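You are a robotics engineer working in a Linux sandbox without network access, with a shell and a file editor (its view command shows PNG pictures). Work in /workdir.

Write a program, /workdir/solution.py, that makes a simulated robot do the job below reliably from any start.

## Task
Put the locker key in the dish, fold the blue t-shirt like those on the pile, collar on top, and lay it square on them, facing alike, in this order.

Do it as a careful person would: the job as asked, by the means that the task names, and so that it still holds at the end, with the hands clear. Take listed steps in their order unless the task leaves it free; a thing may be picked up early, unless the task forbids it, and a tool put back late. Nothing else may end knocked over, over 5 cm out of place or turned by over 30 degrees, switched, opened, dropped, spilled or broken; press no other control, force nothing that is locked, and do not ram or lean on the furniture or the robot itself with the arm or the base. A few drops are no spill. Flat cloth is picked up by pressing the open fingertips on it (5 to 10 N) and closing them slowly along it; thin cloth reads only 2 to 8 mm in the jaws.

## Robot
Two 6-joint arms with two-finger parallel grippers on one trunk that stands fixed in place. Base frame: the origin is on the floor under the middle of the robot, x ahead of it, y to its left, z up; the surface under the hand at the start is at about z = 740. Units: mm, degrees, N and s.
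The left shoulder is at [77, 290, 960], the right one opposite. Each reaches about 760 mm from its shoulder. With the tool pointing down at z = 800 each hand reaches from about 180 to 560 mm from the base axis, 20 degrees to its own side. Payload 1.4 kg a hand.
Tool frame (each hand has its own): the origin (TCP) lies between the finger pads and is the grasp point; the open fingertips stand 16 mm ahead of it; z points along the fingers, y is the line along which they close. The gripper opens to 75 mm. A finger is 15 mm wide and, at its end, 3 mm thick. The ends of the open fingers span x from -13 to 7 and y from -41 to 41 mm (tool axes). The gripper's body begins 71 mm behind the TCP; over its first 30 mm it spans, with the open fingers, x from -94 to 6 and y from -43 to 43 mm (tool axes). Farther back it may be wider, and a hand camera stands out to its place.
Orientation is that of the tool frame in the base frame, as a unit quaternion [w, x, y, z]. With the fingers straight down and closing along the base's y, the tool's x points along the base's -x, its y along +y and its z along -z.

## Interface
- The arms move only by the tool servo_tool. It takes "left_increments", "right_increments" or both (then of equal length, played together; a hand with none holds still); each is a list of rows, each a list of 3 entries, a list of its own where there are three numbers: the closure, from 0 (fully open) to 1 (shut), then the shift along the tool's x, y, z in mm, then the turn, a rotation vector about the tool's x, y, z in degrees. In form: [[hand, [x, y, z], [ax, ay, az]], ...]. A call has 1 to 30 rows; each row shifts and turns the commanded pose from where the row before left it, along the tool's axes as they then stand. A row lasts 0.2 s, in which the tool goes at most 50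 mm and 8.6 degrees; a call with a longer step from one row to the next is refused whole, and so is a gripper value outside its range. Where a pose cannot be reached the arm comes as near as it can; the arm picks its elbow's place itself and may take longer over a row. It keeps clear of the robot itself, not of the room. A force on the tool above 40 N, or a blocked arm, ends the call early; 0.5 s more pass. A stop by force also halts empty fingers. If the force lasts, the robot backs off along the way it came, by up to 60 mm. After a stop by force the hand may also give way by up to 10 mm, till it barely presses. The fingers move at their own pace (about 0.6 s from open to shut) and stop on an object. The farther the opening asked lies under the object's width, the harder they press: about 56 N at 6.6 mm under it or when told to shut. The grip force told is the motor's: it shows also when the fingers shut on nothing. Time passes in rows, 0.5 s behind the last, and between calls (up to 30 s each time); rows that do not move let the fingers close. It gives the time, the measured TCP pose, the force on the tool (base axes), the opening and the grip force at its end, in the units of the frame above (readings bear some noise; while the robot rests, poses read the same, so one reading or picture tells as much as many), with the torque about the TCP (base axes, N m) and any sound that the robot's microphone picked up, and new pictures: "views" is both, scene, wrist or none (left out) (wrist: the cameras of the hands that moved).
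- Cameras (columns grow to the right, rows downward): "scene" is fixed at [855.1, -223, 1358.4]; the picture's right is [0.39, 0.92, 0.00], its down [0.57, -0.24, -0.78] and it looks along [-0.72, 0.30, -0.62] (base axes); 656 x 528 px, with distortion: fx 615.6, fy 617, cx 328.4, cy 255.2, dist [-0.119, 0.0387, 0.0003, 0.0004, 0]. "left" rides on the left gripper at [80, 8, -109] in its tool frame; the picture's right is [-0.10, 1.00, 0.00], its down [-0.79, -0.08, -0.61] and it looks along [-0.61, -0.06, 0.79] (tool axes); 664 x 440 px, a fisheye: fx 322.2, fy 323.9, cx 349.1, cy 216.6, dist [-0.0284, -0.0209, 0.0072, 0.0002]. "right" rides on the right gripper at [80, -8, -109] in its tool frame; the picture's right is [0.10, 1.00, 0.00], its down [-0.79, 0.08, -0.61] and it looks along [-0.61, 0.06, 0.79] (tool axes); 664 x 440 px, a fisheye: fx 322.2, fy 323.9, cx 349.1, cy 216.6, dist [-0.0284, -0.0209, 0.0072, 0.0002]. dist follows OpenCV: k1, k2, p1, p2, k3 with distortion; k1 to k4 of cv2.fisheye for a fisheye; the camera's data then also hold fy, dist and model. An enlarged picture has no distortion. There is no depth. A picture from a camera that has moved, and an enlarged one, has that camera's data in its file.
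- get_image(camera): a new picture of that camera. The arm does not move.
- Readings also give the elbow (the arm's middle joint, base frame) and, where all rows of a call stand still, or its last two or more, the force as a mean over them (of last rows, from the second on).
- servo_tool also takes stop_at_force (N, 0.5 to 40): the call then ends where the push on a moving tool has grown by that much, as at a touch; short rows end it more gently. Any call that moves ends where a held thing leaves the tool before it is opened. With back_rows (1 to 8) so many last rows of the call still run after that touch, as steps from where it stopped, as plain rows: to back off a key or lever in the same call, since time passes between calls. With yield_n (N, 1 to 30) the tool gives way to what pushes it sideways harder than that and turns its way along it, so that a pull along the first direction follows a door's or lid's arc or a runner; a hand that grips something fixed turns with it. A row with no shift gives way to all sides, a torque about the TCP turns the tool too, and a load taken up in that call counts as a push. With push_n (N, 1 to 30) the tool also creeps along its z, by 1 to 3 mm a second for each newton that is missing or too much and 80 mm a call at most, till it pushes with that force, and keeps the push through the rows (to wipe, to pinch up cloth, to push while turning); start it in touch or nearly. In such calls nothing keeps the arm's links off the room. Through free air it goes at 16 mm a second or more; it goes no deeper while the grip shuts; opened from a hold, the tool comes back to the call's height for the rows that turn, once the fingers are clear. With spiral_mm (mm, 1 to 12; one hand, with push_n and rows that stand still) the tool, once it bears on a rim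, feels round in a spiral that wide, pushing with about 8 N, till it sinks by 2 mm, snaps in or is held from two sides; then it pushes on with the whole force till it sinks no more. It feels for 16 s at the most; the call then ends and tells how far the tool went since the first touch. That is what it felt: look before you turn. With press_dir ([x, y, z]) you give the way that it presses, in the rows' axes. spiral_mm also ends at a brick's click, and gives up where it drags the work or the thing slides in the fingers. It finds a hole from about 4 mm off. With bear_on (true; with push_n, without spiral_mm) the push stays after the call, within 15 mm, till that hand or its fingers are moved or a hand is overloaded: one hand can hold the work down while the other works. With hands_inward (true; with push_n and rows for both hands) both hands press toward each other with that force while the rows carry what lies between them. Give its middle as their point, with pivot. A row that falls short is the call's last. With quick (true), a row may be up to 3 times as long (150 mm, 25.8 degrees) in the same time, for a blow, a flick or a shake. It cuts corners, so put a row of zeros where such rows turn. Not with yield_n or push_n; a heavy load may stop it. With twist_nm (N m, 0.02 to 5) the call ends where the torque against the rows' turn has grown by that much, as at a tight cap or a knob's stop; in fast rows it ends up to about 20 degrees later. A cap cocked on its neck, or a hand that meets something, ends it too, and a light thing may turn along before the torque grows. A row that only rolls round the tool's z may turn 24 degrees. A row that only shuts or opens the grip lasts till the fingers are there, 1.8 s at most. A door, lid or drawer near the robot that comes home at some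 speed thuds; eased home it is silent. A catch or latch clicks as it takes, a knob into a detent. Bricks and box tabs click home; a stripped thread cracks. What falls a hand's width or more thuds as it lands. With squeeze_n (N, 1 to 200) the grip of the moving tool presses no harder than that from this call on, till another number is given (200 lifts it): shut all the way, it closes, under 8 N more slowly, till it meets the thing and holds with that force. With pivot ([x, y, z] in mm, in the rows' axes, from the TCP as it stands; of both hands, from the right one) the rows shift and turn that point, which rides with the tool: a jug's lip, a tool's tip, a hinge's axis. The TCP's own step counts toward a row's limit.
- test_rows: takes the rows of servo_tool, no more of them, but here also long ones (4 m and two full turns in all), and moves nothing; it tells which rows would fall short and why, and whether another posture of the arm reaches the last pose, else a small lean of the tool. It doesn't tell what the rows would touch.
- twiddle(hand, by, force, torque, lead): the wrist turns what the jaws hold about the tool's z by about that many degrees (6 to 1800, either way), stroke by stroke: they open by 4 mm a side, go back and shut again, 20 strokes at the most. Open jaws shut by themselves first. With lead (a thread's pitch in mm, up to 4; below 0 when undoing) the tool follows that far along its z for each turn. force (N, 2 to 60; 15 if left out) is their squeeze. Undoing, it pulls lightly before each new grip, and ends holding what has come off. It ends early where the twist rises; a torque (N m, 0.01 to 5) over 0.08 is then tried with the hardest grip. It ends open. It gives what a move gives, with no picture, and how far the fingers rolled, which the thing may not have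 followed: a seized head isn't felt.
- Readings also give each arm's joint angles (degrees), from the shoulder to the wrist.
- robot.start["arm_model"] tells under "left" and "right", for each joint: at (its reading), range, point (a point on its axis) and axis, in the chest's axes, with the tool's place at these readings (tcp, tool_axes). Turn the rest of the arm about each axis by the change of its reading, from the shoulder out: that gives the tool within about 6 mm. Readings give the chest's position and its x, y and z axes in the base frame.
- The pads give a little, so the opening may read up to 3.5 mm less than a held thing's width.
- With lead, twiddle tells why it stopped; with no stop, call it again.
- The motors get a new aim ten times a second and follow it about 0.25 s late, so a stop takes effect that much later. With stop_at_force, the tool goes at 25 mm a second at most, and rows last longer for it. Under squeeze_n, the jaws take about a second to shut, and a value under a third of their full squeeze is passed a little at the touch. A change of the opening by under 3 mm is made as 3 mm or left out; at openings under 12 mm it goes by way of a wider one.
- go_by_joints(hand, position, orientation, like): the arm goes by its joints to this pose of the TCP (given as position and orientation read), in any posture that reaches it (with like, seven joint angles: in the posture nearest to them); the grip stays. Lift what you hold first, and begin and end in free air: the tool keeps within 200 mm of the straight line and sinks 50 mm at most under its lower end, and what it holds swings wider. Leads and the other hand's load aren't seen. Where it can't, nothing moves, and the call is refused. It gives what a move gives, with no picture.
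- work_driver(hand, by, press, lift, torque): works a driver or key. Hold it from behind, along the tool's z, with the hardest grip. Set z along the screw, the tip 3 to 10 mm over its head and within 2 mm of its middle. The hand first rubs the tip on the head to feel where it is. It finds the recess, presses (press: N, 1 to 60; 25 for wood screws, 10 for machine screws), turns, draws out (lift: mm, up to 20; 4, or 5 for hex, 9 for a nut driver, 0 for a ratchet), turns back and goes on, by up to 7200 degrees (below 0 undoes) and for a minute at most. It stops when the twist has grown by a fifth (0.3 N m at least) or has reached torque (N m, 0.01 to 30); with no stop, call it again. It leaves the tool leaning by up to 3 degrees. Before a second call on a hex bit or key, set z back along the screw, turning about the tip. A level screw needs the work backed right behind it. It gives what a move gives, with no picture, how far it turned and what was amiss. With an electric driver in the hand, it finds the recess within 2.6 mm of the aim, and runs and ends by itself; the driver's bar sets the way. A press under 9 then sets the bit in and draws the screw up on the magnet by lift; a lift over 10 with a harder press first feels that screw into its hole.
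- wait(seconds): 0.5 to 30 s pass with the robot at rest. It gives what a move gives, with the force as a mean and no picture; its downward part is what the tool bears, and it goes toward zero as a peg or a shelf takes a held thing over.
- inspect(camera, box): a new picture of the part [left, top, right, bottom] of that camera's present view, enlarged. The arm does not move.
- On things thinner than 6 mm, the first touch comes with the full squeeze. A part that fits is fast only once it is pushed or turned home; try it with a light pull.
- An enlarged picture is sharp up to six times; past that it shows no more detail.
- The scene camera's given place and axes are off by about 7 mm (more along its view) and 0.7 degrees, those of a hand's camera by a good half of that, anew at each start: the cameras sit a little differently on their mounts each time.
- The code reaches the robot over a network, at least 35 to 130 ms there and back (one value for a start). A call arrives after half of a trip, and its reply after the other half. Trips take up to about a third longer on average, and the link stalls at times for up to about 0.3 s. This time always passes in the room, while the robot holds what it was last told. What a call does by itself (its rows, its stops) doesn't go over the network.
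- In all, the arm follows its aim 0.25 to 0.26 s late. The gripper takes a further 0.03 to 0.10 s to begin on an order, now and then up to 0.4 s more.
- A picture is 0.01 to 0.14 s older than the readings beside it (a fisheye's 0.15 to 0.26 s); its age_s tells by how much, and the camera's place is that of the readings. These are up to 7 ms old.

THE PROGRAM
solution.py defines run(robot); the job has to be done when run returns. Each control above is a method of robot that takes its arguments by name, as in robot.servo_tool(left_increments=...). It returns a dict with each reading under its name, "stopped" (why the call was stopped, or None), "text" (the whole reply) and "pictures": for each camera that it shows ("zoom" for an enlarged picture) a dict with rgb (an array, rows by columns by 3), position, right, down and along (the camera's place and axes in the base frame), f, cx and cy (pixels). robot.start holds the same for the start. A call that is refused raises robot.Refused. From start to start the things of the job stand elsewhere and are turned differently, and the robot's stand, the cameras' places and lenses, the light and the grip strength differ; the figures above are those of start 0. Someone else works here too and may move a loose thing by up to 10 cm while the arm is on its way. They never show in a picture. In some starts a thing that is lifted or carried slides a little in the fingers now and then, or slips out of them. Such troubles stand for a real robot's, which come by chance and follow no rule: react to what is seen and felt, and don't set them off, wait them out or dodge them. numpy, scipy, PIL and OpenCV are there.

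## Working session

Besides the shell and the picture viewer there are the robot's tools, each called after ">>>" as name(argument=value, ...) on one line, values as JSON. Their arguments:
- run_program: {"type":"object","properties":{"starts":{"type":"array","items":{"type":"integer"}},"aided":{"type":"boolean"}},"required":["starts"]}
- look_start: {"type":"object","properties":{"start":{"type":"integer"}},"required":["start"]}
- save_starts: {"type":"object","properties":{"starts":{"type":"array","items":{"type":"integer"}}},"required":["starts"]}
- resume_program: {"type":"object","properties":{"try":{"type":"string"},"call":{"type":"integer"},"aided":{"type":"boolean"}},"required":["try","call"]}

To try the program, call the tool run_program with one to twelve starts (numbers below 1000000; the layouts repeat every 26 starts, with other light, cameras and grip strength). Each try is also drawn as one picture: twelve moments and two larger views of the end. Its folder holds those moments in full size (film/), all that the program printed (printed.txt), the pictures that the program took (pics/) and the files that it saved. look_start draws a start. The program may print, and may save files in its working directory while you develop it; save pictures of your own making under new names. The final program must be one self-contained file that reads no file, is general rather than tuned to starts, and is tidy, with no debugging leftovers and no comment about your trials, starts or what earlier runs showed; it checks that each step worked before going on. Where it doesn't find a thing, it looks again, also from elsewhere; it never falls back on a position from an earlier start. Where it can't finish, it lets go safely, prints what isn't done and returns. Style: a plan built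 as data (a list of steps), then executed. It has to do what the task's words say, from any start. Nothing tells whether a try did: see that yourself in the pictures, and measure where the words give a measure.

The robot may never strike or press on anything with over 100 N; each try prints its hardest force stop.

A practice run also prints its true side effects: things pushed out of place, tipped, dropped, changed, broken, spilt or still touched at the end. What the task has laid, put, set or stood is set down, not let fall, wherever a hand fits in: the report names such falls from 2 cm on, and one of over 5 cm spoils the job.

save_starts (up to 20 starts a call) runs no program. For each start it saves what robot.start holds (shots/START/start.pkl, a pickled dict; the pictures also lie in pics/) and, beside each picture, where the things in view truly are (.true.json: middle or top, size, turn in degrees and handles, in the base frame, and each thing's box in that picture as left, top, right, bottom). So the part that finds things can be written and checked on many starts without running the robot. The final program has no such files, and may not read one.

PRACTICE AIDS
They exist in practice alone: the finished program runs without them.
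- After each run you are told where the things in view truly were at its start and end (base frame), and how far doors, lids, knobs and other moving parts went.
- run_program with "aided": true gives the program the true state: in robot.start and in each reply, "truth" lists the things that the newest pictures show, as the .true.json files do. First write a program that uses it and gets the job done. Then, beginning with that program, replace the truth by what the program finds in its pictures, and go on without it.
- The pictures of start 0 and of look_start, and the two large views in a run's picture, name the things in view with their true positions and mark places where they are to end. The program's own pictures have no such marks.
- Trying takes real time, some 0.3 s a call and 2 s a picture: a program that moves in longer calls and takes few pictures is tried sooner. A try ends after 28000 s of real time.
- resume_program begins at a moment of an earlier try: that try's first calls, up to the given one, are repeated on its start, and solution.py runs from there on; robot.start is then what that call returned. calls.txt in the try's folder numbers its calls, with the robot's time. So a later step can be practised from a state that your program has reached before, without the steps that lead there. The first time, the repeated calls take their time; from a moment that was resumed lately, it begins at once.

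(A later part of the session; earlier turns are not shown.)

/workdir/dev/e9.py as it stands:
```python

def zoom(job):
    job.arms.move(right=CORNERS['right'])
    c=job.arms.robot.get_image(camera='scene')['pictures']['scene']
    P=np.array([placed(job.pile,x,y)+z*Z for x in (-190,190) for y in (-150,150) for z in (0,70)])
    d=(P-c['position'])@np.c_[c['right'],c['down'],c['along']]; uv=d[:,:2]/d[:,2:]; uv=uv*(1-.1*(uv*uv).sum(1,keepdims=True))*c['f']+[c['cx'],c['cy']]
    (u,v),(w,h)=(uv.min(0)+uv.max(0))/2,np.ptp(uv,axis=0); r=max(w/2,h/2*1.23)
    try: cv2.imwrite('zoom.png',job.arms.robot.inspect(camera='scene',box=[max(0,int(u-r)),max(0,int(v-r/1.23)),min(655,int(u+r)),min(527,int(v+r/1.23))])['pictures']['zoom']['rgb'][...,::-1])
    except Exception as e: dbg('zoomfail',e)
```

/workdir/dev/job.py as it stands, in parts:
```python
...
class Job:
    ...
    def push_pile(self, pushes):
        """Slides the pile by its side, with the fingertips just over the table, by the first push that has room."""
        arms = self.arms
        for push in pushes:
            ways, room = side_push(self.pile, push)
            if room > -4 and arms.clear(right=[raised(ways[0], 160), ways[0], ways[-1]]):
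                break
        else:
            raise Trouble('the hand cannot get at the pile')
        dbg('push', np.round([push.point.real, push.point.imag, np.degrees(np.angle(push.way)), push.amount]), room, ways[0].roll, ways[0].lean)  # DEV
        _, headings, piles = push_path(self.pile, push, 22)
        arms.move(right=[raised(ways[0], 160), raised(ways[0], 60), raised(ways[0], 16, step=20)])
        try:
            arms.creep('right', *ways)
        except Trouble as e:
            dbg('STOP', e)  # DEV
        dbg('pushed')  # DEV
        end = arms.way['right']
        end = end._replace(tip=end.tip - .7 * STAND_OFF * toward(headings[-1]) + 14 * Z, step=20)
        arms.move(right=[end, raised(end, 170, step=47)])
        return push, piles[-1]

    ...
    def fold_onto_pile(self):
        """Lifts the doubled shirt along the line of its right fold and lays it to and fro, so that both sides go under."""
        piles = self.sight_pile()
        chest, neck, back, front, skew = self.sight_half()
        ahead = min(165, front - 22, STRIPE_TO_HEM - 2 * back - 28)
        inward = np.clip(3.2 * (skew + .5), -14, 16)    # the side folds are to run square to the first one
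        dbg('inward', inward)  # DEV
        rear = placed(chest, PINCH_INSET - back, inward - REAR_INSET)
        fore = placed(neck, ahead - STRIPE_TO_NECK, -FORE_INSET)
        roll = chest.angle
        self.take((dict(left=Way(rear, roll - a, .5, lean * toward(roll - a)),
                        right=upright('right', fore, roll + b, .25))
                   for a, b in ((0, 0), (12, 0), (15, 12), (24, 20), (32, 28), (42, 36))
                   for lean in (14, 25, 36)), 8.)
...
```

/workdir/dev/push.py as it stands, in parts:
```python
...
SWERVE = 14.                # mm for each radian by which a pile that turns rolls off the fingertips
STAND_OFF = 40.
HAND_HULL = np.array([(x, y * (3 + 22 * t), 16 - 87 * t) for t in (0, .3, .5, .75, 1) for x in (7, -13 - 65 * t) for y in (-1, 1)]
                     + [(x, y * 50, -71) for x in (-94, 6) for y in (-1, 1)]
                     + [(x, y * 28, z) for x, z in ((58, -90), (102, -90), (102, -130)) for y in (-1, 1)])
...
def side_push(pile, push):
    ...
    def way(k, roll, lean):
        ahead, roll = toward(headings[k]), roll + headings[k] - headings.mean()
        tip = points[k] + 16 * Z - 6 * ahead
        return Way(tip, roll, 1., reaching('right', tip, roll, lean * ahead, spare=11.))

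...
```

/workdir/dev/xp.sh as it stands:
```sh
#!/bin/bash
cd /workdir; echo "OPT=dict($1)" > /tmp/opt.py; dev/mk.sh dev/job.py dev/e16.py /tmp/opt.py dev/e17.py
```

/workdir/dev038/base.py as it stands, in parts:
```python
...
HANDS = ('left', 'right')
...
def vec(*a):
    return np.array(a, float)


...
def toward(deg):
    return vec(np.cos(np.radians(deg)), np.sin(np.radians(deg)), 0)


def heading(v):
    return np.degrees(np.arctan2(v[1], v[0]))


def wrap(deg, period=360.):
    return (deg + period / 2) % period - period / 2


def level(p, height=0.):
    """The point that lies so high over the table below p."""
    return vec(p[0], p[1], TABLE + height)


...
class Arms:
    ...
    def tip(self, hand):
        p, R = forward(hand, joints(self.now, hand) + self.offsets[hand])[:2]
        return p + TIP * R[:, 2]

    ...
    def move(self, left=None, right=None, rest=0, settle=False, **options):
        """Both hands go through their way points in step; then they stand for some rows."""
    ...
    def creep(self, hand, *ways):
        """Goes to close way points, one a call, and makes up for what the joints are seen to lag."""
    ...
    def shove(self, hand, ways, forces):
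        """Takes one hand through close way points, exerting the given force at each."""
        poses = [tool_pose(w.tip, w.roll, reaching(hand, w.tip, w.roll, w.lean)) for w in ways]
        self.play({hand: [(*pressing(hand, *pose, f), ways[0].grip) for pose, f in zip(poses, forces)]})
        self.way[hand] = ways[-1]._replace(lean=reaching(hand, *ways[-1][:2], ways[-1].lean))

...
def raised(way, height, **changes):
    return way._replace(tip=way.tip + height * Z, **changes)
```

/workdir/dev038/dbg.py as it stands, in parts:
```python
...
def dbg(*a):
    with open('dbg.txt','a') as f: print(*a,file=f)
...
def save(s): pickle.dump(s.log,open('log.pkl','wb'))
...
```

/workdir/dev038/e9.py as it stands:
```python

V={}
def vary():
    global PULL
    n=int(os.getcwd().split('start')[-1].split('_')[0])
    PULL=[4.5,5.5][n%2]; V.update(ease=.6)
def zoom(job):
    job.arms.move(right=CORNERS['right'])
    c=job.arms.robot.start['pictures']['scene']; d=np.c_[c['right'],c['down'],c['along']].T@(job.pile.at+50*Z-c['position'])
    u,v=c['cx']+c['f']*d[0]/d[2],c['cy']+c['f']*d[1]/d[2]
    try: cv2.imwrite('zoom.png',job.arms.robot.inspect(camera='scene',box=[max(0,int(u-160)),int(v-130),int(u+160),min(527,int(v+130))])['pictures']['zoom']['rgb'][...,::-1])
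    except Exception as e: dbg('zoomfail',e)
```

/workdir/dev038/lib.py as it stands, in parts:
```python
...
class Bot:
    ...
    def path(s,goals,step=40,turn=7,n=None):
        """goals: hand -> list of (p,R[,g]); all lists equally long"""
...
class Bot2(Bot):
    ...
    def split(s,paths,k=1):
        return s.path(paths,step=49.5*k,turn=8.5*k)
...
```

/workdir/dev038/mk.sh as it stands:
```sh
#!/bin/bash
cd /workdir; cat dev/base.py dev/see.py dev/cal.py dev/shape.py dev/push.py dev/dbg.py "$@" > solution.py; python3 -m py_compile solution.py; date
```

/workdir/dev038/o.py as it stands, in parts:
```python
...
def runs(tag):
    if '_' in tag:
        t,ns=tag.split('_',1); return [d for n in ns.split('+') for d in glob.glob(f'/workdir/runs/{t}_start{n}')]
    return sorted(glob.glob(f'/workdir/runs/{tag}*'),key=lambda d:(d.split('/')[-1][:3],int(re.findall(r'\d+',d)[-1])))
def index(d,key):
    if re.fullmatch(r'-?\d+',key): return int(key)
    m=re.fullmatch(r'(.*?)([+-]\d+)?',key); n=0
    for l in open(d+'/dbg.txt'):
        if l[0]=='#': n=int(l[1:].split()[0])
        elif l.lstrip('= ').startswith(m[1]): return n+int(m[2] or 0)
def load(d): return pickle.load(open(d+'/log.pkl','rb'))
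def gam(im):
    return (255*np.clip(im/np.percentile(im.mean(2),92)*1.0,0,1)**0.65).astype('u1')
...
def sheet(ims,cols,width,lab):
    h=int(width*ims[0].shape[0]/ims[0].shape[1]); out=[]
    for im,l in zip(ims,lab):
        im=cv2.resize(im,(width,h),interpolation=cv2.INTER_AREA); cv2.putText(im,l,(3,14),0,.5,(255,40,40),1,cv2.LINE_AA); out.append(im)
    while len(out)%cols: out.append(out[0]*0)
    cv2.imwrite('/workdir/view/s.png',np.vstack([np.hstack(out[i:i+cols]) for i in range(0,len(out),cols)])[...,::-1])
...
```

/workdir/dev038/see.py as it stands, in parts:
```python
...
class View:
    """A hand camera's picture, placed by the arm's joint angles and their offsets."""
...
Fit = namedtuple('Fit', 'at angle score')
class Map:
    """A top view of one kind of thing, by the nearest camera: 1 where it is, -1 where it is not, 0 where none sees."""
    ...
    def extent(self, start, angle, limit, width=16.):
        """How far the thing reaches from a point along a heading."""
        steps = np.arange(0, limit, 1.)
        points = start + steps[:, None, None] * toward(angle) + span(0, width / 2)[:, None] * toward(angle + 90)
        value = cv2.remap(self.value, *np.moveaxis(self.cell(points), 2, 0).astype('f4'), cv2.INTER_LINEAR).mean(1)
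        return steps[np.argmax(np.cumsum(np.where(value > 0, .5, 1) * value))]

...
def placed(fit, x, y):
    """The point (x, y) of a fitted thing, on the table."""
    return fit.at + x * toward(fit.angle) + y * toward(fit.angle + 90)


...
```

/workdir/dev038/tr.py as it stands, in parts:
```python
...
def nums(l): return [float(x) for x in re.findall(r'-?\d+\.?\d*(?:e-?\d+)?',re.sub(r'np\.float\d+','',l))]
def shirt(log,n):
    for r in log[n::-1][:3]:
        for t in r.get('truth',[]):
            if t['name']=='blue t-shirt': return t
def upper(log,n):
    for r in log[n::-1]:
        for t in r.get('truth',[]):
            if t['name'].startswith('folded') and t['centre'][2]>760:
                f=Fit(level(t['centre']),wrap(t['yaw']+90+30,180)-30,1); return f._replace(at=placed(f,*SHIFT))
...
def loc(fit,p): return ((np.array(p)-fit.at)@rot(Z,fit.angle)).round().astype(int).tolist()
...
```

View /workdir/view/s.png

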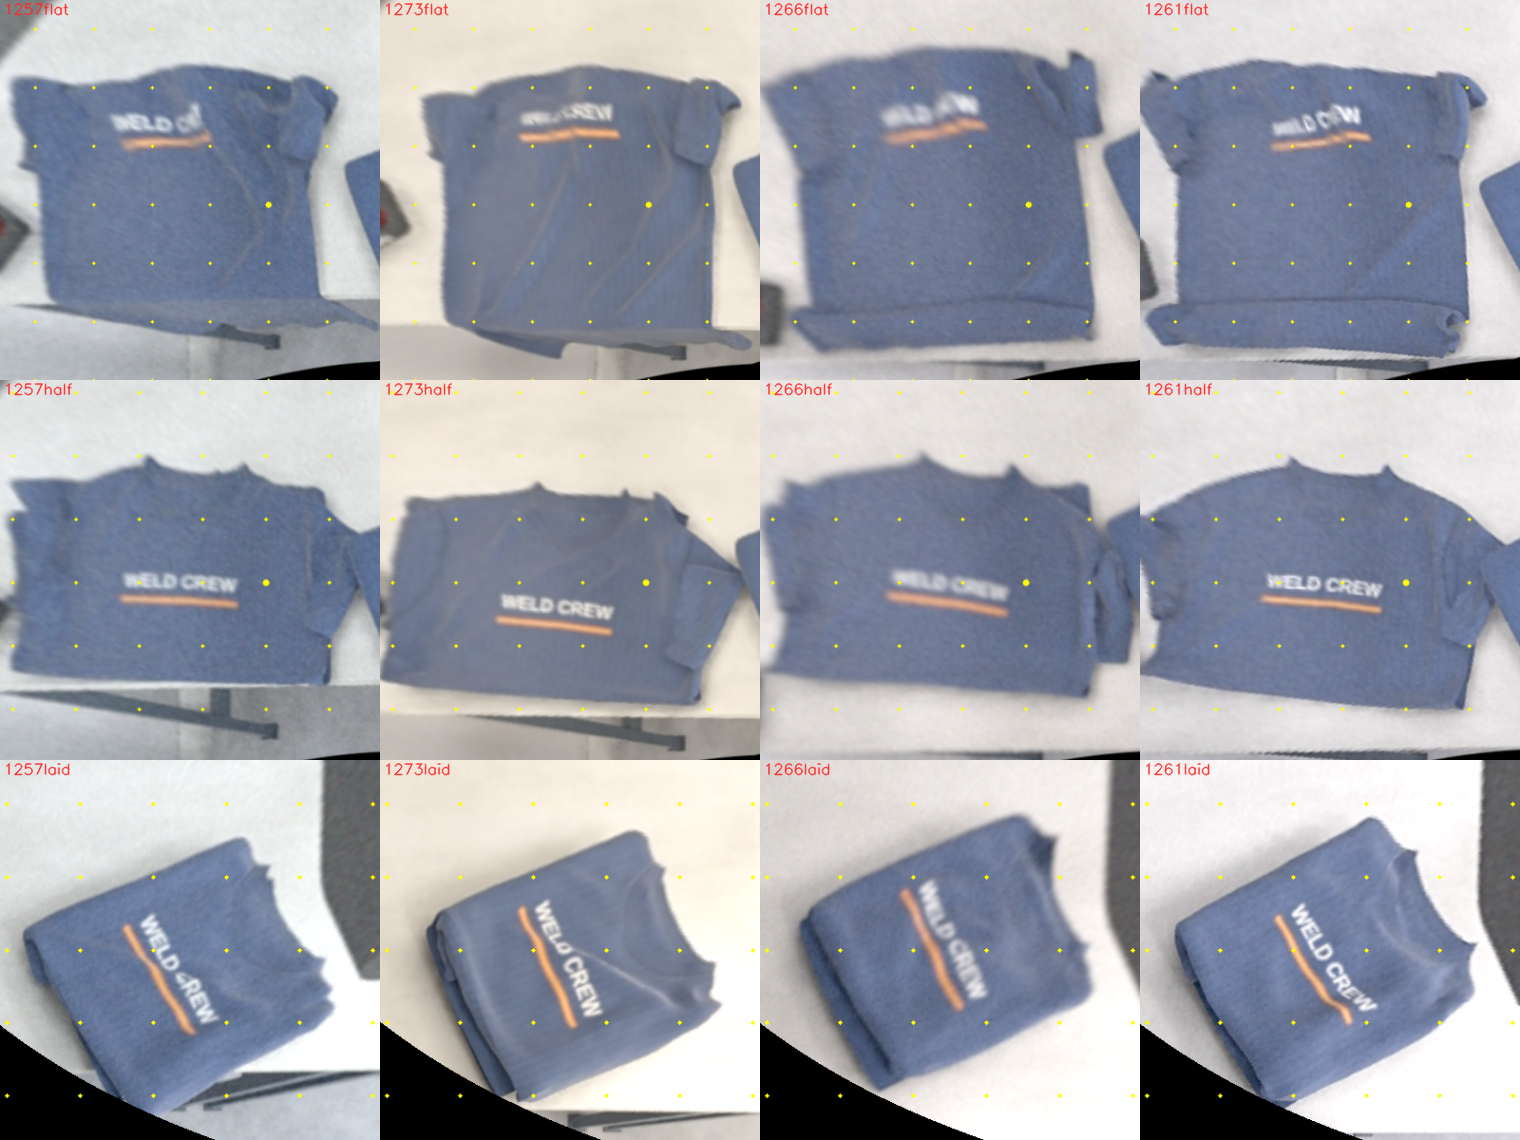

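```bash
cd /workdir && ls runs/053_start1257/film | head -20; python3 - <<'E'
import sys; sys.path.insert(0,'/workdir/dev')
from o import *
d=runs('053_1257')[0]; log=load(d); ims=[];lab=[]
n0=index(d,'laid0')
for n in range(n0,len(log)):
    p=log[n].get('pictures',{})
    if 'right' in p and len(ims)<6: ims.append(gam(p['right']['rgb'])[0:330,80:580]); lab.append(str(n))
sheet(ims,3,500,lab)
E
```

```text
00_0s.png
01_27s.png
02_43s.png
03_67s.png
04_87s.png
05_118s.png
06_146s.png
07_188s.png
08_224s.png
09_282s.png
10_335s.png
11_390s.png
```

View /workdir/view/s.png

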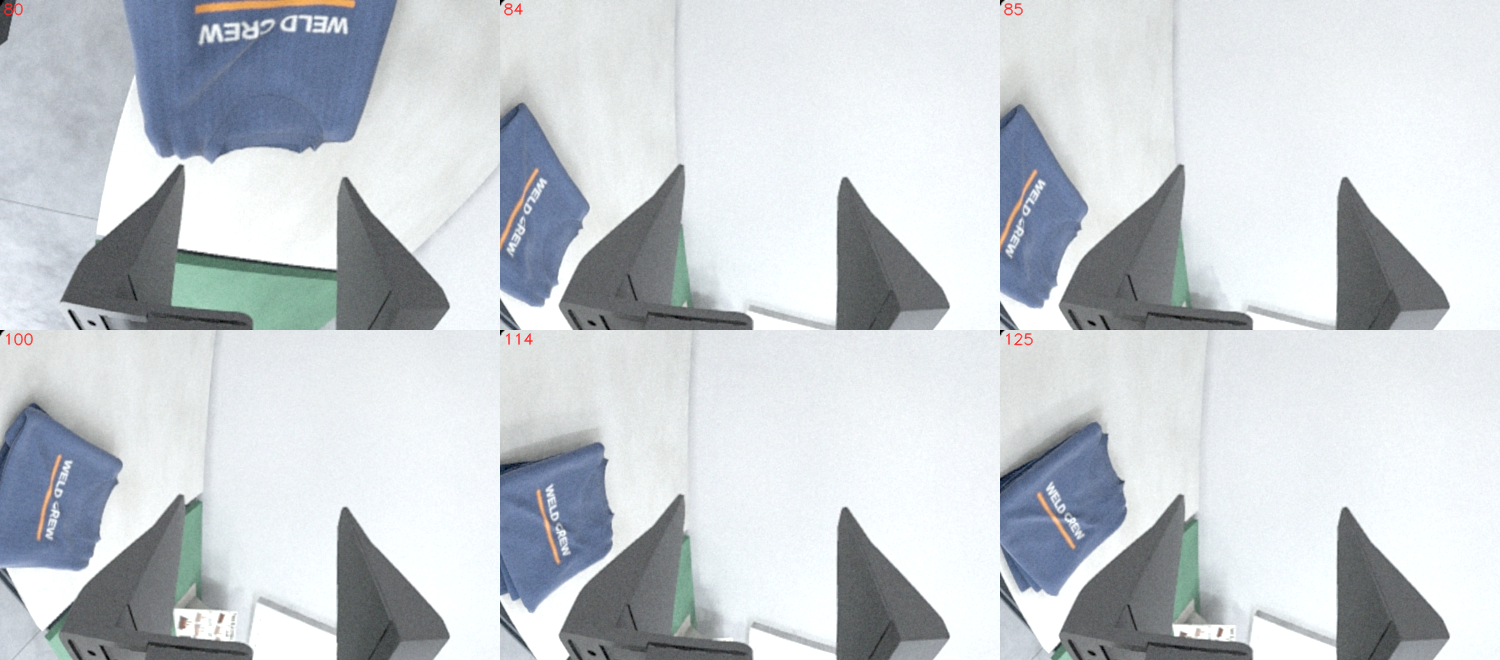

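```bash
cd /workdir && cat > /tmp/fl.py <<'E'
import sys; sys.path.insert(0,'/workdir/dev')
from tr import *
rows=[]
for tag in sys.argv[1].split(','):
  for d in runs(tag):
    log=load(d); D={}; pile=None
    for l in open(d+'/dbg.txt'):
        if l[0]=='#': n=int(l[1:].split()[0])
        for k in ('half ','close','reach','inward','mark','laid ','laid0'):
            if l.startswith(k) and k not in D: D[k]=(n,nums(l))
        if l.startswith('gaps'): gaps=nums(l)
    if len(D)<7: continue
    pile=upper(log,D['mark'][0]); t=shirt(log,D['laid '][0]); c=np.array([loc(pile,p)[:2] for p in t['corners']])
    C={k:c[np.argmax(c@v)] for k,v in dict(RL=(-1,1),RR=(-1,-1),FR=(1,-1),FL=(1,1)).items()}
    cl=D['close'][1]; back,front,ang=D['reach'][1]; chest=Fit(vec(*cl[:3]),ang,1); inward=D['inward'][1][0]
    off=log[-1]['offsets']; n=D['half '][0]; top=Map([View(log[n],h,off[h]) for h in HANDS],height=6.)
    st=Fit(vec(*D['half '][1][:3]),ang,1)
    eR=top.extent(placed(st,25-back,0),ang-90,300); eL=top.extent(placed(st,25-back,0),ang+90,300)
    skew=heading(vec(*cl[5:8])-vec(*cl[:3]))-D['half '][1][5]
    rows.append([int(d.split('/')[-1][:3]),int(d[-4:]),inward,skew,eR,eL,eR-139+inward,back,front,gaps[0],*C['RR'],*C['RL'],*C['FR'],*C['FL'],*loc(pile,t['neck'])[:2],ang,D['half '][1][3],D['half '][1][5]])
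R=np.array(rows); np.save('/tmp/fl.npy',R)
print('run st inw skew eR eL flap back front gap RR RL FR FL neck')
for r in R[np.argsort(R[:,6])]: print(' '.join('%4d'%round(x) for x in r[:20]))
E
python3 /tmp/fl.py 051,052,053
```

```text
run st inw skew eR eL flap back front gap RR RL FR FL neck
  52 1259   16    9  192  193   69  146  179    4 -197 -146 -183  139  138 -146  140  140  158    1
  51 1276   -3   -1  216  248   74  136  185    2 -165 -126 -152  110  140 -146  175  125  177  -11
  53 1271    9    2  207  246   77  132  185    2 -175 -138 -159  125  150 -142  160  129  171   -5
  51 1257  -14   -7  234  253   81  128  186    2 -179 -139 -187  115  146 -138  168  119  175   -7
  52 1255    8    2  212  246   81  142  180    2 -196 -140 -197  142  146 -126  140  134  158    9
  53 1269   16    4  205  258   82  134  172    2 -186 -136 -176  126  137 -149  154  122  174   -7
  53 1251   16    4  206  238   83  140  179    3 -182 -156 -186  119  155 -122  144  126  161    0
  53 1272    8    2  214  255   83  128  184    2 -175 -131 -184  130  140 -138  145  129  163    1
  53 1273  -14   -5  237  235   84  107  219    2 -169 -151 -162  132  160 -146  150  128  158  -11
  53 1256  -13   -5  237  240   85  130  190    2 -170 -131 -158  127  142 -144  166  122  171  -10
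  51 1270   16    7  210  232   87  127  177    2 -177 -127 -146  135  126 -149  175  105  163  -11
  53 1266  -14   -7  241  253   88  120  201    2 -161 -131 -162  128  159 -139  168  122  175   -3
  53 1257  -14   -7  241  233   88  119  193    2 -151 -183 -207  132  143 -138  123  137  149    7
  51 1251   10    3  217  241   88  148  185    2 -180 -137 -170  110  147 -148  173  117  184   -7
  52 1260    8    2  222  247   91  132  183    2 -165 -132 -173  129  135 -132  157  134  160   -3
  52 1261   16    4  215  211   92  142  184    5 -187 -134 -182  162  141 -138  128  153  154    9
  53 1254   -3   -2  234  240   92  132  185    5 -174 -140 -165  146  146 -139  151  147  167  -12
  53 1261    6    1  225  245   92  152  184    5 -179 -126 -184  136  156 -138  142  151  170   -1
  51 1252   -2   -1  234  238   93  140  188    3 -168 -132 -157  127  142 -146  150  136  169    3
  51 1249  -11   -4  243  241   93  144  187    5 -172 -150 -164  108  146 -138  185  112  172  -31
  52 1267   13    4  220  246   94  158  183    2 -173 -142 -166  146  132 -103  130  151  148   26
  51 1268    0    0  233  246   94  130  191    5 -170 -138 -169  116  143 -148  148  120  160  -13
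  52 1264   15    4  219  244   95  130  183    3 -194 -141 -195  150  143 -129  126  137  155   -1
  52 1253   -3   -1  237  237   95  128  192    2 -162 -139 -168  137  145 -130  164  138  162    9
  52 1276   15    4  219  232   95  143  181    4 -171 -143 -171  147  147 -137  146  146  162   -1
  52 1254   16    7  219  162   96  134  184    2 -186 -149 -156  132  142 -141  175  142  169  -28
  51 1258   -4   -2  239  250   96  123  188    2 -169 -136 -158  127  139 -143  170  109  169  -10
  51 1263    2    0  234  238   97  140  188    2 -172 -143 -161  116  142 -147  167  106  176   -6
  51 1260    9    2  227  241   97  132  184    4 -174 -130 -152  132  141 -142  171  107  173  -18
  52 1266    8    2  229  249   98  117  193    2 -175 -126 -156  131  136 -144  173  127  162  -19
  51 1274    0   -1  239  242  100  117  190    2 -170 -132 -165  111  138 -153  181  101  173  -15
  52 1256    0    0  242  240  103  128  189    2 -179 -125 -158  133  144 -139  176  136  159   -2
  53 1267    9    2  237  243  107  131  184    2 -168 -146 -155  131  154 -134  161  135  161   -3
  52 1265   -1   -1  251  244  111  116  202    3 -172 -136 -180  152  145 -140  156  148  149    6
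  53 1249    7    2  249  239  117  139  187    3 -174 -140 -188  132  156 -129  140  145  158    2
  51 1262    0   -1  263  244  124  128  194    3 -159 -138 -166  125  150 -147  164  127  157   -5
```

View /workdir/runs/053_start1257/film.png

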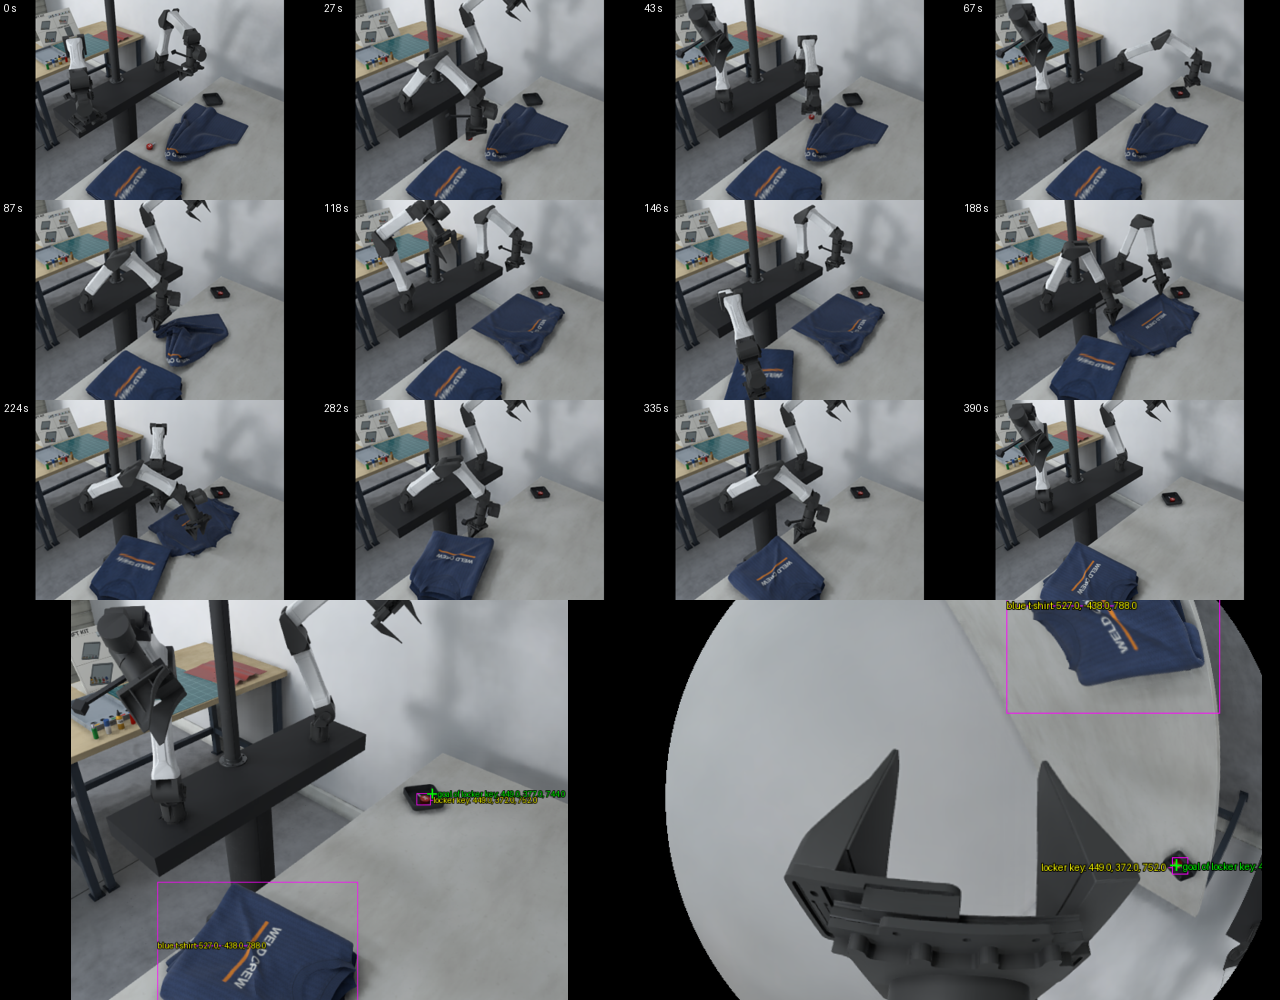

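```bash
cd /workdir && ls runs/053_start1257/ runs/053_start1257/pics | head -30; ls runs/053_start1257/pics | wc -l; cat runs/053_start1257/pics/$(ls runs/053_start1257/pics | grep json | grep -v true | tail -3 | head -1); tail -5 runs/053_start1257/calls.txt | cut -c1-200
```

```text
runs/053_start1257/:
calls.txt
dbg.txt
film
film.png
log.pkl
pics
printed.txt
solution.py
zoom.png

runs/053_start1257/pics:
000_left.json
000_left.png
000_right.json
000_right.png
000_scene.json
000_scene.png
001_left.json
001_left.png
001_right.json
001_right.png
002_left.json
002_left.png
002_right.json
002_right.png
004_left.json
004_left.png
004_right.json
004_right.png
90
{"position": [228.0, -58.5, 1343.7], "right": [0.4145, 0.1826, 0.8916], "down": [-0.5255, -0.7518, 0.3982], "along": [0.7429, -0.6336, -0.2157], "f": 322.2, "cx": 349.1, "cy": 216.6, "fy": 323.9, "dist": [-0.0284, -0.0209, 0.0072, 0.0002], "model": "fisheye", "age_s": 0.186}142 379.7 s servo_tool
143 385.2 s servo_tool
144 389.7 s servo_tool
145 389.8 s get_image
146 390.0 s inspect
```

```bash
cd /workdir && cat > /tmp/tw2.py <<'E'
import sys; sys.path.insert(0,'/workdir/dev')
from tr import *
rows=[]
for tag in sys.argv[1].split(','):
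  for d in runs(tag):
    log=load(d); cur=None
    def st(n):
        T=[t for t in log[n].get('truth',[]) if t['name'].startswith('folded')]
        u=[t for t in T if t['centre'][2]>760]; l=[t for t in T if t['centre'][2]<760]
        if u and l: return Fit(level(u[0]['centre']),wrap(u[0]['yaw']+120,180)-30,1),Fit(level(l[0]['centre']),wrap(l[0]['yaw']+120,180)-30,1)
    for l in open(d+'/dbg.txt'):
        if l[0]=='#': n=int(l[1:].split()[0])
        if l.startswith('push '): cur=dict(v=nums(l),n=n+1,z=[],f=[],stop=0)
        elif cur and l.startswith('creep'): cur['z'].append(nums(l)[2]); cur['f'].append(log[n]['right_contact_force'][2])
        elif cur and l.startswith('STOP'): cur['stop']=1
        elif cur and l.startswith('pushed'):
            a,b=st(cur['n']),st(n); v=cur['v']
            if a and b and len(cur['z'])>2:
                def out(s):
                    p=placed(s[0],v[0],v[1]); w=toward(s[0].angle+v[2]); return -((placed(s[1],v[0],v[1])-p)@w)
                rows.append([0 if v[0]<-170 else 1 if v[1]>0 else 2,v[3],b[0].angle-a[0].angle,(b[1].angle-b[0].angle)-(a[1].angle-a[0].angle),out(a),out(b),vec(*v[6:9])@toward(a[0].angle+v[2]),v[4],np.mean(cur['z'][2:]),np.mean(cur['f'][2:]),max(cur['f']),cur['stop']])
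            cur=None
R=np.array(rows); np.set_printoptions(precision=1)
print('type amount turn dtwist out0 out1 lean room z F Fmax stop')
for k in range(3):
    Q=R[R[:,0]==k]; print(len(Q),Q.mean(0),'twist/turn %.2f'%np.polyfit(Q[:,2],Q[:,3],1)[0])
    Q=Q[Q[:,1]>45]; print('   big',len(Q),Q.mean(0)); print('   out1 pct',np.percentile(Q[:,5],[10,50,90]),'corr',[round(np.corrcoef(Q[:,5]-Q[:,4],Q[:,i])[0,1],2) for i in (1,2,4,6,7,8,9)])
E
python3 /tmp/tw2.py 051,052,053
```

```text
type amount turn dtwist out0 out1 lean room z F Fmax stop
55 [  0.   45.8  17.   -3.2 -12.6   2.8  20.1   3.7   1.2   1.2   4.9   0. ] twist/turn -0.22
   big 20 [  0.   78.3  26.   -5.8 -18.5   9.8  20.3   3.4   1.5   1.3   5.7   0.1]
   out1 pct [ 4.4  9.5 15. ] corr [np.float64(0.54), np.float64(0.16), np.float64(-0.89), np.float64(-0.62), np.float64(0.25), np.float64(-0.45), np.float64(-0.65)]
60 [ 1.  58.1 14.7 -0.9 -0.5  8.5  7.8  2.1  3.   1.7  5.3  0. ] twist/turn -0.10
   big 33 [ 1.  83.5 17.9 -1.  -3.6  9.6  4.2  0.8  3.7  2.8  7.3  0. ]
   out1 pct [-2.8  9.5 21.8] corr [np.float64(0.45), np.float64(-0.42), np.float64(-0.62), np.float64(-0.28), np.float64(-0.32), np.float64(0.28), np.float64(0.05)]
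32 [ 2.  53.3 13.5 -1.4  4.1 14.5 11.2  2.7  3.3  1.5  4.2  0. ] twist/turn -0.12
   big 17 [ 2.  76.9 17.7 -2.   0.9 17.   8.2  1.6  3.5  1.6  4.5  0. ]
   out1 pct [ 2.  13.9 29.1] corr [np.float64(0.68), np.float64(-0.22), np.float64(-0.53), np.float64(-0.39), np.float64(-0.36), np.float64(0.16), np.float64(0.02)]
```

```bash
cd /workdir && cp -r dev dev053 && python3 - <<'E'
s=open('dev/job.py').read()
old=s[s.index("        arms.move(right=[raised(ways[0], 160), raised(ways[0], 60), raised(ways[0], 16, step=20)])"):s.index("        dbg('pushed')")]
new='''        table = raised(ways[0], -PUSH_HEIGHT)
        arms.move(right=[raised(table, 170), raised(table, 70), raised(table, 24, step=20)])
        arms.shove('right', [raised(table, k) for k in (15, 8, 3, 0, 0, 0)], [-f * Z for f in (0, 0, 0, 1.5, 3, 4.5)])
        felt = np.clip(arms.tip('right')[2] - table.tip[2], -9, 9)
        dbg('felt', arms.tip('right') - table.tip)  # DEV
        try:
            arms.creep('right', *(raised(w, felt) for w in ways))
        except Trouble as e:
            dbg('STOP', e)  # DEV
'''
s=s.replace(old,new)
s=s.replace("np.clip(3.2 * (skew + .5), -14, 16)","np.clip(3.2 * (skew + .5), -9, 16)")
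open('dev/job.py','w').write(s)
s=open('dev/push.py').read()
s=s.replace("STAND_OFF = 40.\n","STAND_OFF = 40.\nPUSH_HEIGHT = 8.            # of the fingertips over the table, so that they meet the lowest shirt\n")
s=s.replace("tip = points[k] + 16 * Z - 6 * ahead","tip = points[k] + (PUSH_HEIGHT + 4) * Z - 6 * ahead")
open('dev/push.py','w').write(s)
E
bash dev/mk.sh dev/job.py dev/e9.py; python3 dev/fake.py none "0,290,(560,-440,5)" 2>&1 | tail -3 | cut -c1-100; python3 /tmp/simp2.py "[([],(502,-350,-62),1)]"
```

```text
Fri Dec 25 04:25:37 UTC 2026
== pile_back push [-176. -101.  -20.   52.] 2.830894905354853 69.81099839937913 [  2.8 -19.8   0. ]
== pile_back push [-176. -101.  -20.   36.] 1.9086214352349447 -130.4516118367966 [ 16.6 -16.7   0. 
== pile_back push [-128.  133.  -90.   21.] 5.130734703843138 84.91200997233025 [ -1.9 -13.9   0. ]
(502, -350, -62) mean [ 3.6 -0.5 -0.6 -4.2  9.9] max [ 6.  17.4 18.  12.3 18.6] n>25 0 rej 0
```

```bash
cd /workdir && python3 - <<'E'
s=open('dev/job.py').read()
old=s[s.index("        table = raised(ways[0], -PUSH_HEIGHT)"):s.index("        try:\n            arms.creep('right', *(")]
new='''        table, felt = raised(ways[0], -PUSH_HEIGHT), 4.
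        arms.move(right=[raised(table, 170), raised(table, 70), raised(table, 24, step=20)])
        if table.tip[0] > self.front + 20:      # a light touch tells the table's true height
            arms.shove('right', [raised(table, k) for k in (15, 8, 3, 0, 0, 0)], [-f * Z for f in (0, 0, 0, 1.5, 3, 4.5)])
            felt = np.clip(arms.tip('right')[2] - table.tip[2], -7, 9)
            dbg('felt', arms.tip('right') - table.tip)  # DEV
'''
s=s.replace(old,new)
open('dev/job.py','w').write(s)
E
bash dev/mk.sh dev/job.py dev/e9.py; python3 dev/fake.py none "0,290,(560,-440,5)" 2>&1 | tail -1 | cut -c1-100
```

```text
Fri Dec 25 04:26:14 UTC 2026
== pile_back push [-128.  133.  -90.   21.] 5.130734703843138 84.91200997233025 [ -1.9 -13.9   0. ]
```

>>> run_program(starts=[1257,1276,1261,1254,1273,1258,1270,1262,1263,1268,1252,1274], aided=true)

```text
start 1257: the program ran to its end; ended at 392 s after 148 calls; force stops 0; side effects: none; picture: runs/054_start1257/film.png
truly, at the start (base frame, mm): locker key middle [435.0, -188.0, 748.0], turned 86.0 degrees; dish top [456.0, 374.0, 744.0], turned -128.0 degrees; blue t-shirt middle [567.0, 16.0, 755.0], its own corners (two of the hem, then the upper outer ends) [[748.0, 304.0, 742.0], [387.0, 276.0, 742.0], [472.0, 12.0, 741.0], [661.0, 31.0, 741.0]], the middle of its top edge [553.0, -71.0, 772.0], 39% lying open; dish middle [456.0, 374.0, 752.0], turned -128.0 degrees; folded blue t-shirt middle [566.0, -418.0, 769.0], turned -80.0 degrees; folded blue t-shirt middle [582.0, -414.0, 749.0], turned -83.0 degrees
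truly, at the end (base frame, mm): locker key middle [445.0, 370.0, 752.0], turned 154.0 degrees; dish top [449.0, 376.0, 744.0], turned -129.0 degrees; blue t-shirt middle [534.0, -436.0, 789.0], its own corners (two of the hem, then the upper outer ends) [[660.0, -386.0, 781.0], [688.0, -484.0, 781.0], [567.0, -407.0, 786.0], [568.0, -472.0, 780.0]], the middle of its top edge [714.0, -404.0, 781.0], 30% lying open
Done.

start 1276: the program ran to its end; ended at 401 s after 150 calls; force stops 0; side effects: none; picture: runs/054_start1276/film.png
truly, at the start (base frame, mm): locker key middle [317.0, -45.0, 748.0], turned 85.0 degrees; dish top [401.0, 455.0, 744.0], turned -107.0 degrees; blue t-shirt middle [467.0, 66.0, 755.0], its own corners (two of the hem, then the upper outer ends) [[648.0, 354.0, 742.0], [287.0, 326.0, 742.0], [372.0, 62.0, 741.0], [561.0, 81.0, 741.0]], the middle of its top edge [453.0, -21.0, 772.0], 39% lying open; dish middle [401.0, 455.0, 752.0], turned -107.0 degrees
truly, at the end (base frame, mm): locker key middle [403.0, 462.0, 752.0], turned 169.0 degrees; dish top [401.0, 464.0, 744.0], turned -108.0 degrees; blue t-shirt middle [473.0, -352.0, 793.0], its own corners (two of the hem, then the upper outer ends) [[620.0, -331.0, 781.0], [594.0, -434.0, 781.0], [515.0, -327.0, 785.0], [514.0, -379.0, 780.0]], the middle of its top edge [654.0, -348.0, 781.0], 29% lying open
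Done.

start 1261: the program ran to its end; ended at 404 s after 156 calls; force stops 0; side effects: none; picture: runs/054_start1261/film.png
truly, at the start (base frame, mm): locker key middle [300.0, -273.0, 748.0], turned 57.0 degrees; dish top [384.0, 335.0, 744.0], turned -73.0 degrees; blue t-shirt middle [467.0, -34.0, 755.0], its own corners (two of the hem, then the upper outer ends) [[648.0, 254.0, 742.0], [287.0, 226.0, 742.0], [372.0, -38.0, 741.0], [561.0, -19.0, 741.0]], the middle of its top edge [453.0, -121.0, 772.0], 39% lying open; dish middle [384.0, 335.0, 752.0], turned -73.0 degrees
truly, at the end (base frame, mm): locker key middle [391.0, 345.0, 752.0], turned 156.0 degrees; dish top [392.0, 344.0, 744.0], turned -72.0 degrees; blue t-shirt middle [547.0, -496.0, 794.0], its own corners (two of the hem, then the upper outer ends) [[628.0, -531.0, 789.0], [677.0, -537.0, 789.0], [588.0, -455.0, 791.0], [609.0, -541.0, 780.0]], the middle of its top edge [740.0, -457.0, 781.0], 29% lying open
Done.

start 1254: the program ran to its end; ended at 360 s after 135 calls; force stops 0; side effects: none; picture: runs/054_start1254/film.png
truly, at the start (base frame, mm): locker key middle [361.0, -160.0, 748.0], turned 70.0 degrees; dish top [474.0, 393.0, 744.0], turned -54.0 degrees; blue t-shirt middle [517.0, 16.0, 755.0], its own corners (two of the hem, then the upper outer ends) [[698.0, 304.0, 742.0], [337.0, 276.0, 742.0], [422.0, 12.0, 741.0], [611.0, 31.0, 741.0]], the middle of its top edge [503.0, -71.0, 772.0], 39% lying open; dish middle [474.0, 393.0, 752.0], turned -54.0 degrees; folded blue t-shirt middle [624.0, -412.0, 769.0], turned -84.0 degrees; folded blue t-shirt middle [640.0, -413.0, 749.0], turned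 -87.0 degrees
truly, at the end (base frame, mm): locker key middle [475.0, 401.0, 752.0], turned 148.0 degrees; dish top [473.0, 400.0, 744.0], turned -54.0 degrees; blue t-shirt middle [607.0, -398.0, 794.0], its own corners (two of the hem, then the upper outer ends) [[716.0, -424.0, 783.0], [732.0, -447.0, 781.0], [663.0, -358.0, 796.0], [632.0, -449.0, 780.0]], the middle of its top edge [802.0, -413.0, 781.0], 29% lying open
Done.

start 1273: the program ran to its end; ended at 350 s after 134 calls; force stops 1, the hardest at 40 N; side effects: none; picture: runs/054_start1273/film.png
truly, at the start (base frame, mm): locker key middle [364.0, -252.0, 748.0], turned 86.0 degrees; dish top [462.0, 310.0, 744.0], turned -61.0 degrees; blue t-shirt middle [517.0, -84.0, 755.0], its own corners (two of the hem, then the upper outer ends) [[698.0, 204.0, 742.0], [337.0, 176.0, 742.0], [422.0, -88.0, 741.0], [611.0, -69.0, 741.0]], the middle of its top edge [503.0, -171.0, 772.0], 39% lying open; dish middle [462.0, 310.0, 752.0], turned -61.0 degrees
truly, at the end (base frame, mm): locker key middle [456.0, 320.0, 752.0], turned 137.0 degrees; dish top [460.0, 322.0, 744.0], turned -59.0 degrees; blue t-shirt middle [479.0, -558.0, 793.0], its own corners (two of the hem, then the upper outer ends) [[536.0, -625.0, 781.0], [635.0, -659.0, 781.0], [517.0, -567.0, 806.0], [531.0, -565.0, 781.0]], the middle of its top edge [669.0, -586.0, 783.0], 29% lying open
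Done.

start 1258: the program ran to its end; ended at 366 s after 141 calls; force stops 0; side effects: none; picture: runs/054_start1258/film.png
truly, at the start (base frame, mm): locker key middle [404.0, -329.0, 748.0], turned 101.0 degrees; dish top [443.0, 231.0, 744.0], turned -91.0 degrees; blue t-shirt middle [517.0, -134.0, 755.0], its own corners (two of the hem, then the upper outer ends) [[698.0, 154.0, 742.0], [337.0, 126.0, 742.0], [422.0, -138.0, 741.0], [611.0, -119.0, 741.0]], the middle of its top edge [503.0, -221.0, 772.0], 39% lying open; dish middle [443.0, 231.0, 752.0], turned -91.0 degrees
truly, at the end (base frame, mm): locker key middle [450.0, 244.0, 752.0], turned -146.0 degrees; dish top [449.0, 244.0, 744.0], turned -89.0 degrees; blue t-shirt middle [549.0, -584.0, 792.0], its own corners (two of the hem, then the upper outer ends) [[689.0, -588.0, 781.0], [678.0, -663.0, 781.0], [580.0, -549.0, 795.0], [591.0, -617.0, 780.0]], the middle of its top edge [735.0, -606.0, 781.0], 29% lying open
Done.

start 1270: the program ran to its end; ended at 348 s after 131 calls; force stops 0; side effects: none; picture: runs/054_start1270/film.png
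truly, at the start (base frame, mm): locker key middle [291.0, -192.0, 748.0], turned 66.0 degrees; dish top [380.0, 447.0, 744.0], turned -77.0 degrees; blue t-shirt middle [467.0, 16.0, 755.0], its own corners (two of the hem, then the upper outer ends) [[648.0, 304.0, 742.0], [287.0, 276.0, 742.0], [372.0, 12.0, 741.0], [561.0, 31.0, 741.0]], the middle of its top edge [453.0, -71.0, 772.0], 39% lying open; dish middle [380.0, 447.0, 752.0], turned -77.0 degrees
truly, at the end (base frame, mm): locker key middle [380.0, 458.0, 752.0], turned 168.0 degrees; dish top [379.0, 455.0, 744.0], turned -77.0 degrees; blue t-shirt middle [455.0, -416.0, 794.0], its own corners (two of the hem, then the upper outer ends) [[587.0, -465.0, 781.0], [557.0, -537.0, 788.0], [492.0, -401.0, 789.0], [474.0, -441.0, 780.0]], the middle of its top edge [635.0, -421.0, 783.0], 28% lying open
Done.

start 1262: the program ran to its end; ended at 384 s after 146 calls; force stops 0; side effects: none; picture: runs/054_start1262/film.png
truly, at the start (base frame, mm): locker key middle [284.0, -292.0, 748.0], turned 101.0 degrees; dish top [279.0, 343.0, 744.0], turned -88.0 degrees; blue t-shirt middle [417.0, -84.0, 755.0], its own corners (two of the hem, then the upper outer ends) [[598.0, 204.0, 742.0], [237.0, 176.0, 742.0], [322.0, -88.0, 741.0], [511.0, -69.0, 741.0]], the middle of its top edge [403.0, -171.0, 772.0], 39% lying open; dish middle [279.0, 343.0, 752.0], turned -88.0 degrees
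truly, at the end (base frame, mm): locker key middle [275.0, 350.0, 752.0], turned -173.0 degrees; dish top [279.0, 347.0, 744.0], turned -87.0 degrees; blue t-shirt middle [481.0, -530.0, 791.0], its own corners (two of the hem, then the upper outer ends) [[658.0, -490.0, 781.0], [596.0, -612.0, 781.0], [553.0, -519.0, 783.0], [491.0, -551.0, 780.0]], the middle of its top edge [655.0, -557.0, 782.0], 30% lying open
Done.

start 1263: the program ran to its end; ended at 408 s after 155 calls; force stops 0; side effects: none; picture: runs/054_start1263/film.png
truly, at the start (base frame, mm): locker key middle [269.0, -183.0, 748.0], turned 41.0 degrees; dish top [319.0, 377.0, 744.0], turned -122.0 degrees; blue t-shirt middle [417.0, 16.0, 755.0], its own corners (two of the hem, then the upper outer ends) [[598.0, 304.0, 742.0], [237.0, 276.0, 742.0], [322.0, 12.0, 741.0], [511.0, 31.0, 741.0]], the middle of its top edge [403.0, -71.0, 772.0], 39% lying open; dish middle [319.0, 377.0, 752.0], turned -122.0 degrees
truly, at the end (base frame, mm): locker key middle [302.0, 372.0, 752.0], turned 152.0 degrees; dish top [313.0, 376.0, 744.0], turned -121.0 degrees; blue t-shirt middle [443.0, -438.0, 791.0], its own corners (two of the hem, then the upper outer ends) [[514.0, -432.0, 785.0], [587.0, -437.0, 781.0], [503.0, -400.0, 786.0], [511.0, -477.0, 780.0]], the middle of its top edge [638.0, -374.0, 781.0], 32% lying open
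Done.

start 1268: the program ran to its end; ended at 366 s after 138 calls; force stops 0; side effects: none; picture: runs/054_start1268/film.png
truly, at the start (base frame, mm): locker key middle [343.0, -171.0, 748.0], turned 64.0 degrees; dish top [427.0, 377.0, 744.0], turned -120.0 degrees; blue t-shirt middle [517.0, 16.0, 755.0], its own corners (two of the hem, then the upper outer ends) [[698.0, 304.0, 742.0], [337.0, 276.0, 742.0], [422.0, 12.0, 741.0], [611.0, 31.0, 741.0]], the middle of its top edge [503.0, -71.0, 772.0], 39% lying open; dish middle [427.0, 377.0, 752.0], turned -120.0 degrees
truly, at the end (base frame, mm): locker key middle [428.0, 395.0, 752.0], turned 148.0 degrees; dish top [426.0, 389.0, 744.0], turned -119.0 degrees; blue t-shirt middle [522.0, -434.0, 790.0], its own corners (two of the hem, then the upper outer ends) [[672.0, -371.0, 781.0], [668.0, -471.0, 780.0], [587.0, -390.0, 788.0], [535.0, -451.0, 780.0]], the middle of its top edge [699.0, -422.0, 781.0], 30% lying open
Done.

start 1252: the program ran to its end; ended at 398 s after 154 calls; force stops 1, the hardest at 40 N; side effects: none; picture: runs/054_start1252/film.png
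truly, at the start (base frame, mm): locker key middle [389.0, -299.0, 748.0], turned 89.0 degrees; dish top [459.0, 266.0, 744.0], turned -112.0 degrees; blue t-shirt middle [517.0, -84.0, 755.0], its own corners (two of the hem, then the upper outer ends) [[698.0, 204.0, 742.0], [337.0, 176.0, 742.0], [422.0, -88.0, 741.0], [611.0, -69.0, 741.0]], the middle of its top edge [503.0, -171.0, 772.0], 39% lying open; dish middle [459.0, 266.0, 752.0], turned -112.0 degrees
truly, at the end (base frame, mm): locker key middle [464.0, 274.0, 752.0], turned 141.0 degrees; dish top [467.0, 270.0, 744.0], turned -112.0 degrees; blue t-shirt middle [544.0, -531.0, 792.0], its own corners (two of the hem, then the upper outer ends) [[664.0, -533.0, 781.0], [702.0, -611.0, 781.0], [593.0, -504.0, 789.0], [599.0, -578.0, 780.0]], the middle of its top edge [729.0, -505.0, 781.0], 29% lying open
Done.

start 1274: the program ran to its end; ended at 385 s after 137 calls; force stops 0; side effects: none; picture: runs/054_start1274/film.png
truly, at the start (base frame, mm): locker key middle [303.0, -184.0, 748.0], turned 86.0 degrees; dish top [340.0, 257.0, 744.0], turned -86.0 degrees; blue t-shirt middle [467.0, -84.0, 755.0], its own corners (two of the hem, then the upper outer ends) [[648.0, 204.0, 742.0], [287.0, 176.0, 742.0], [372.0, -88.0, 741.0], [561.0, -69.0, 741.0]], the middle of its top edge [453.0, -171.0, 772.0], 39% lying open; dish middle [340.0, 257.0, 752.0], turned -86.0 degrees
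truly, at the end (base frame, mm): locker key middle [330.0, 253.0, 752.0], turned 152.0 degrees; dish top [337.0, 256.0, 744.0], turned -87.0 degrees; blue t-shirt middle [458.0, -558.0, 791.0], its own corners (two of the hem, then the upper outer ends) [[607.0, -505.0, 781.0], [588.0, -615.0, 780.0], [513.0, -546.0, 784.0], [483.0, -589.0, 780.0]], the middle of its top edge [642.0, -537.0, 781.0], 30% lying open
Done.
```

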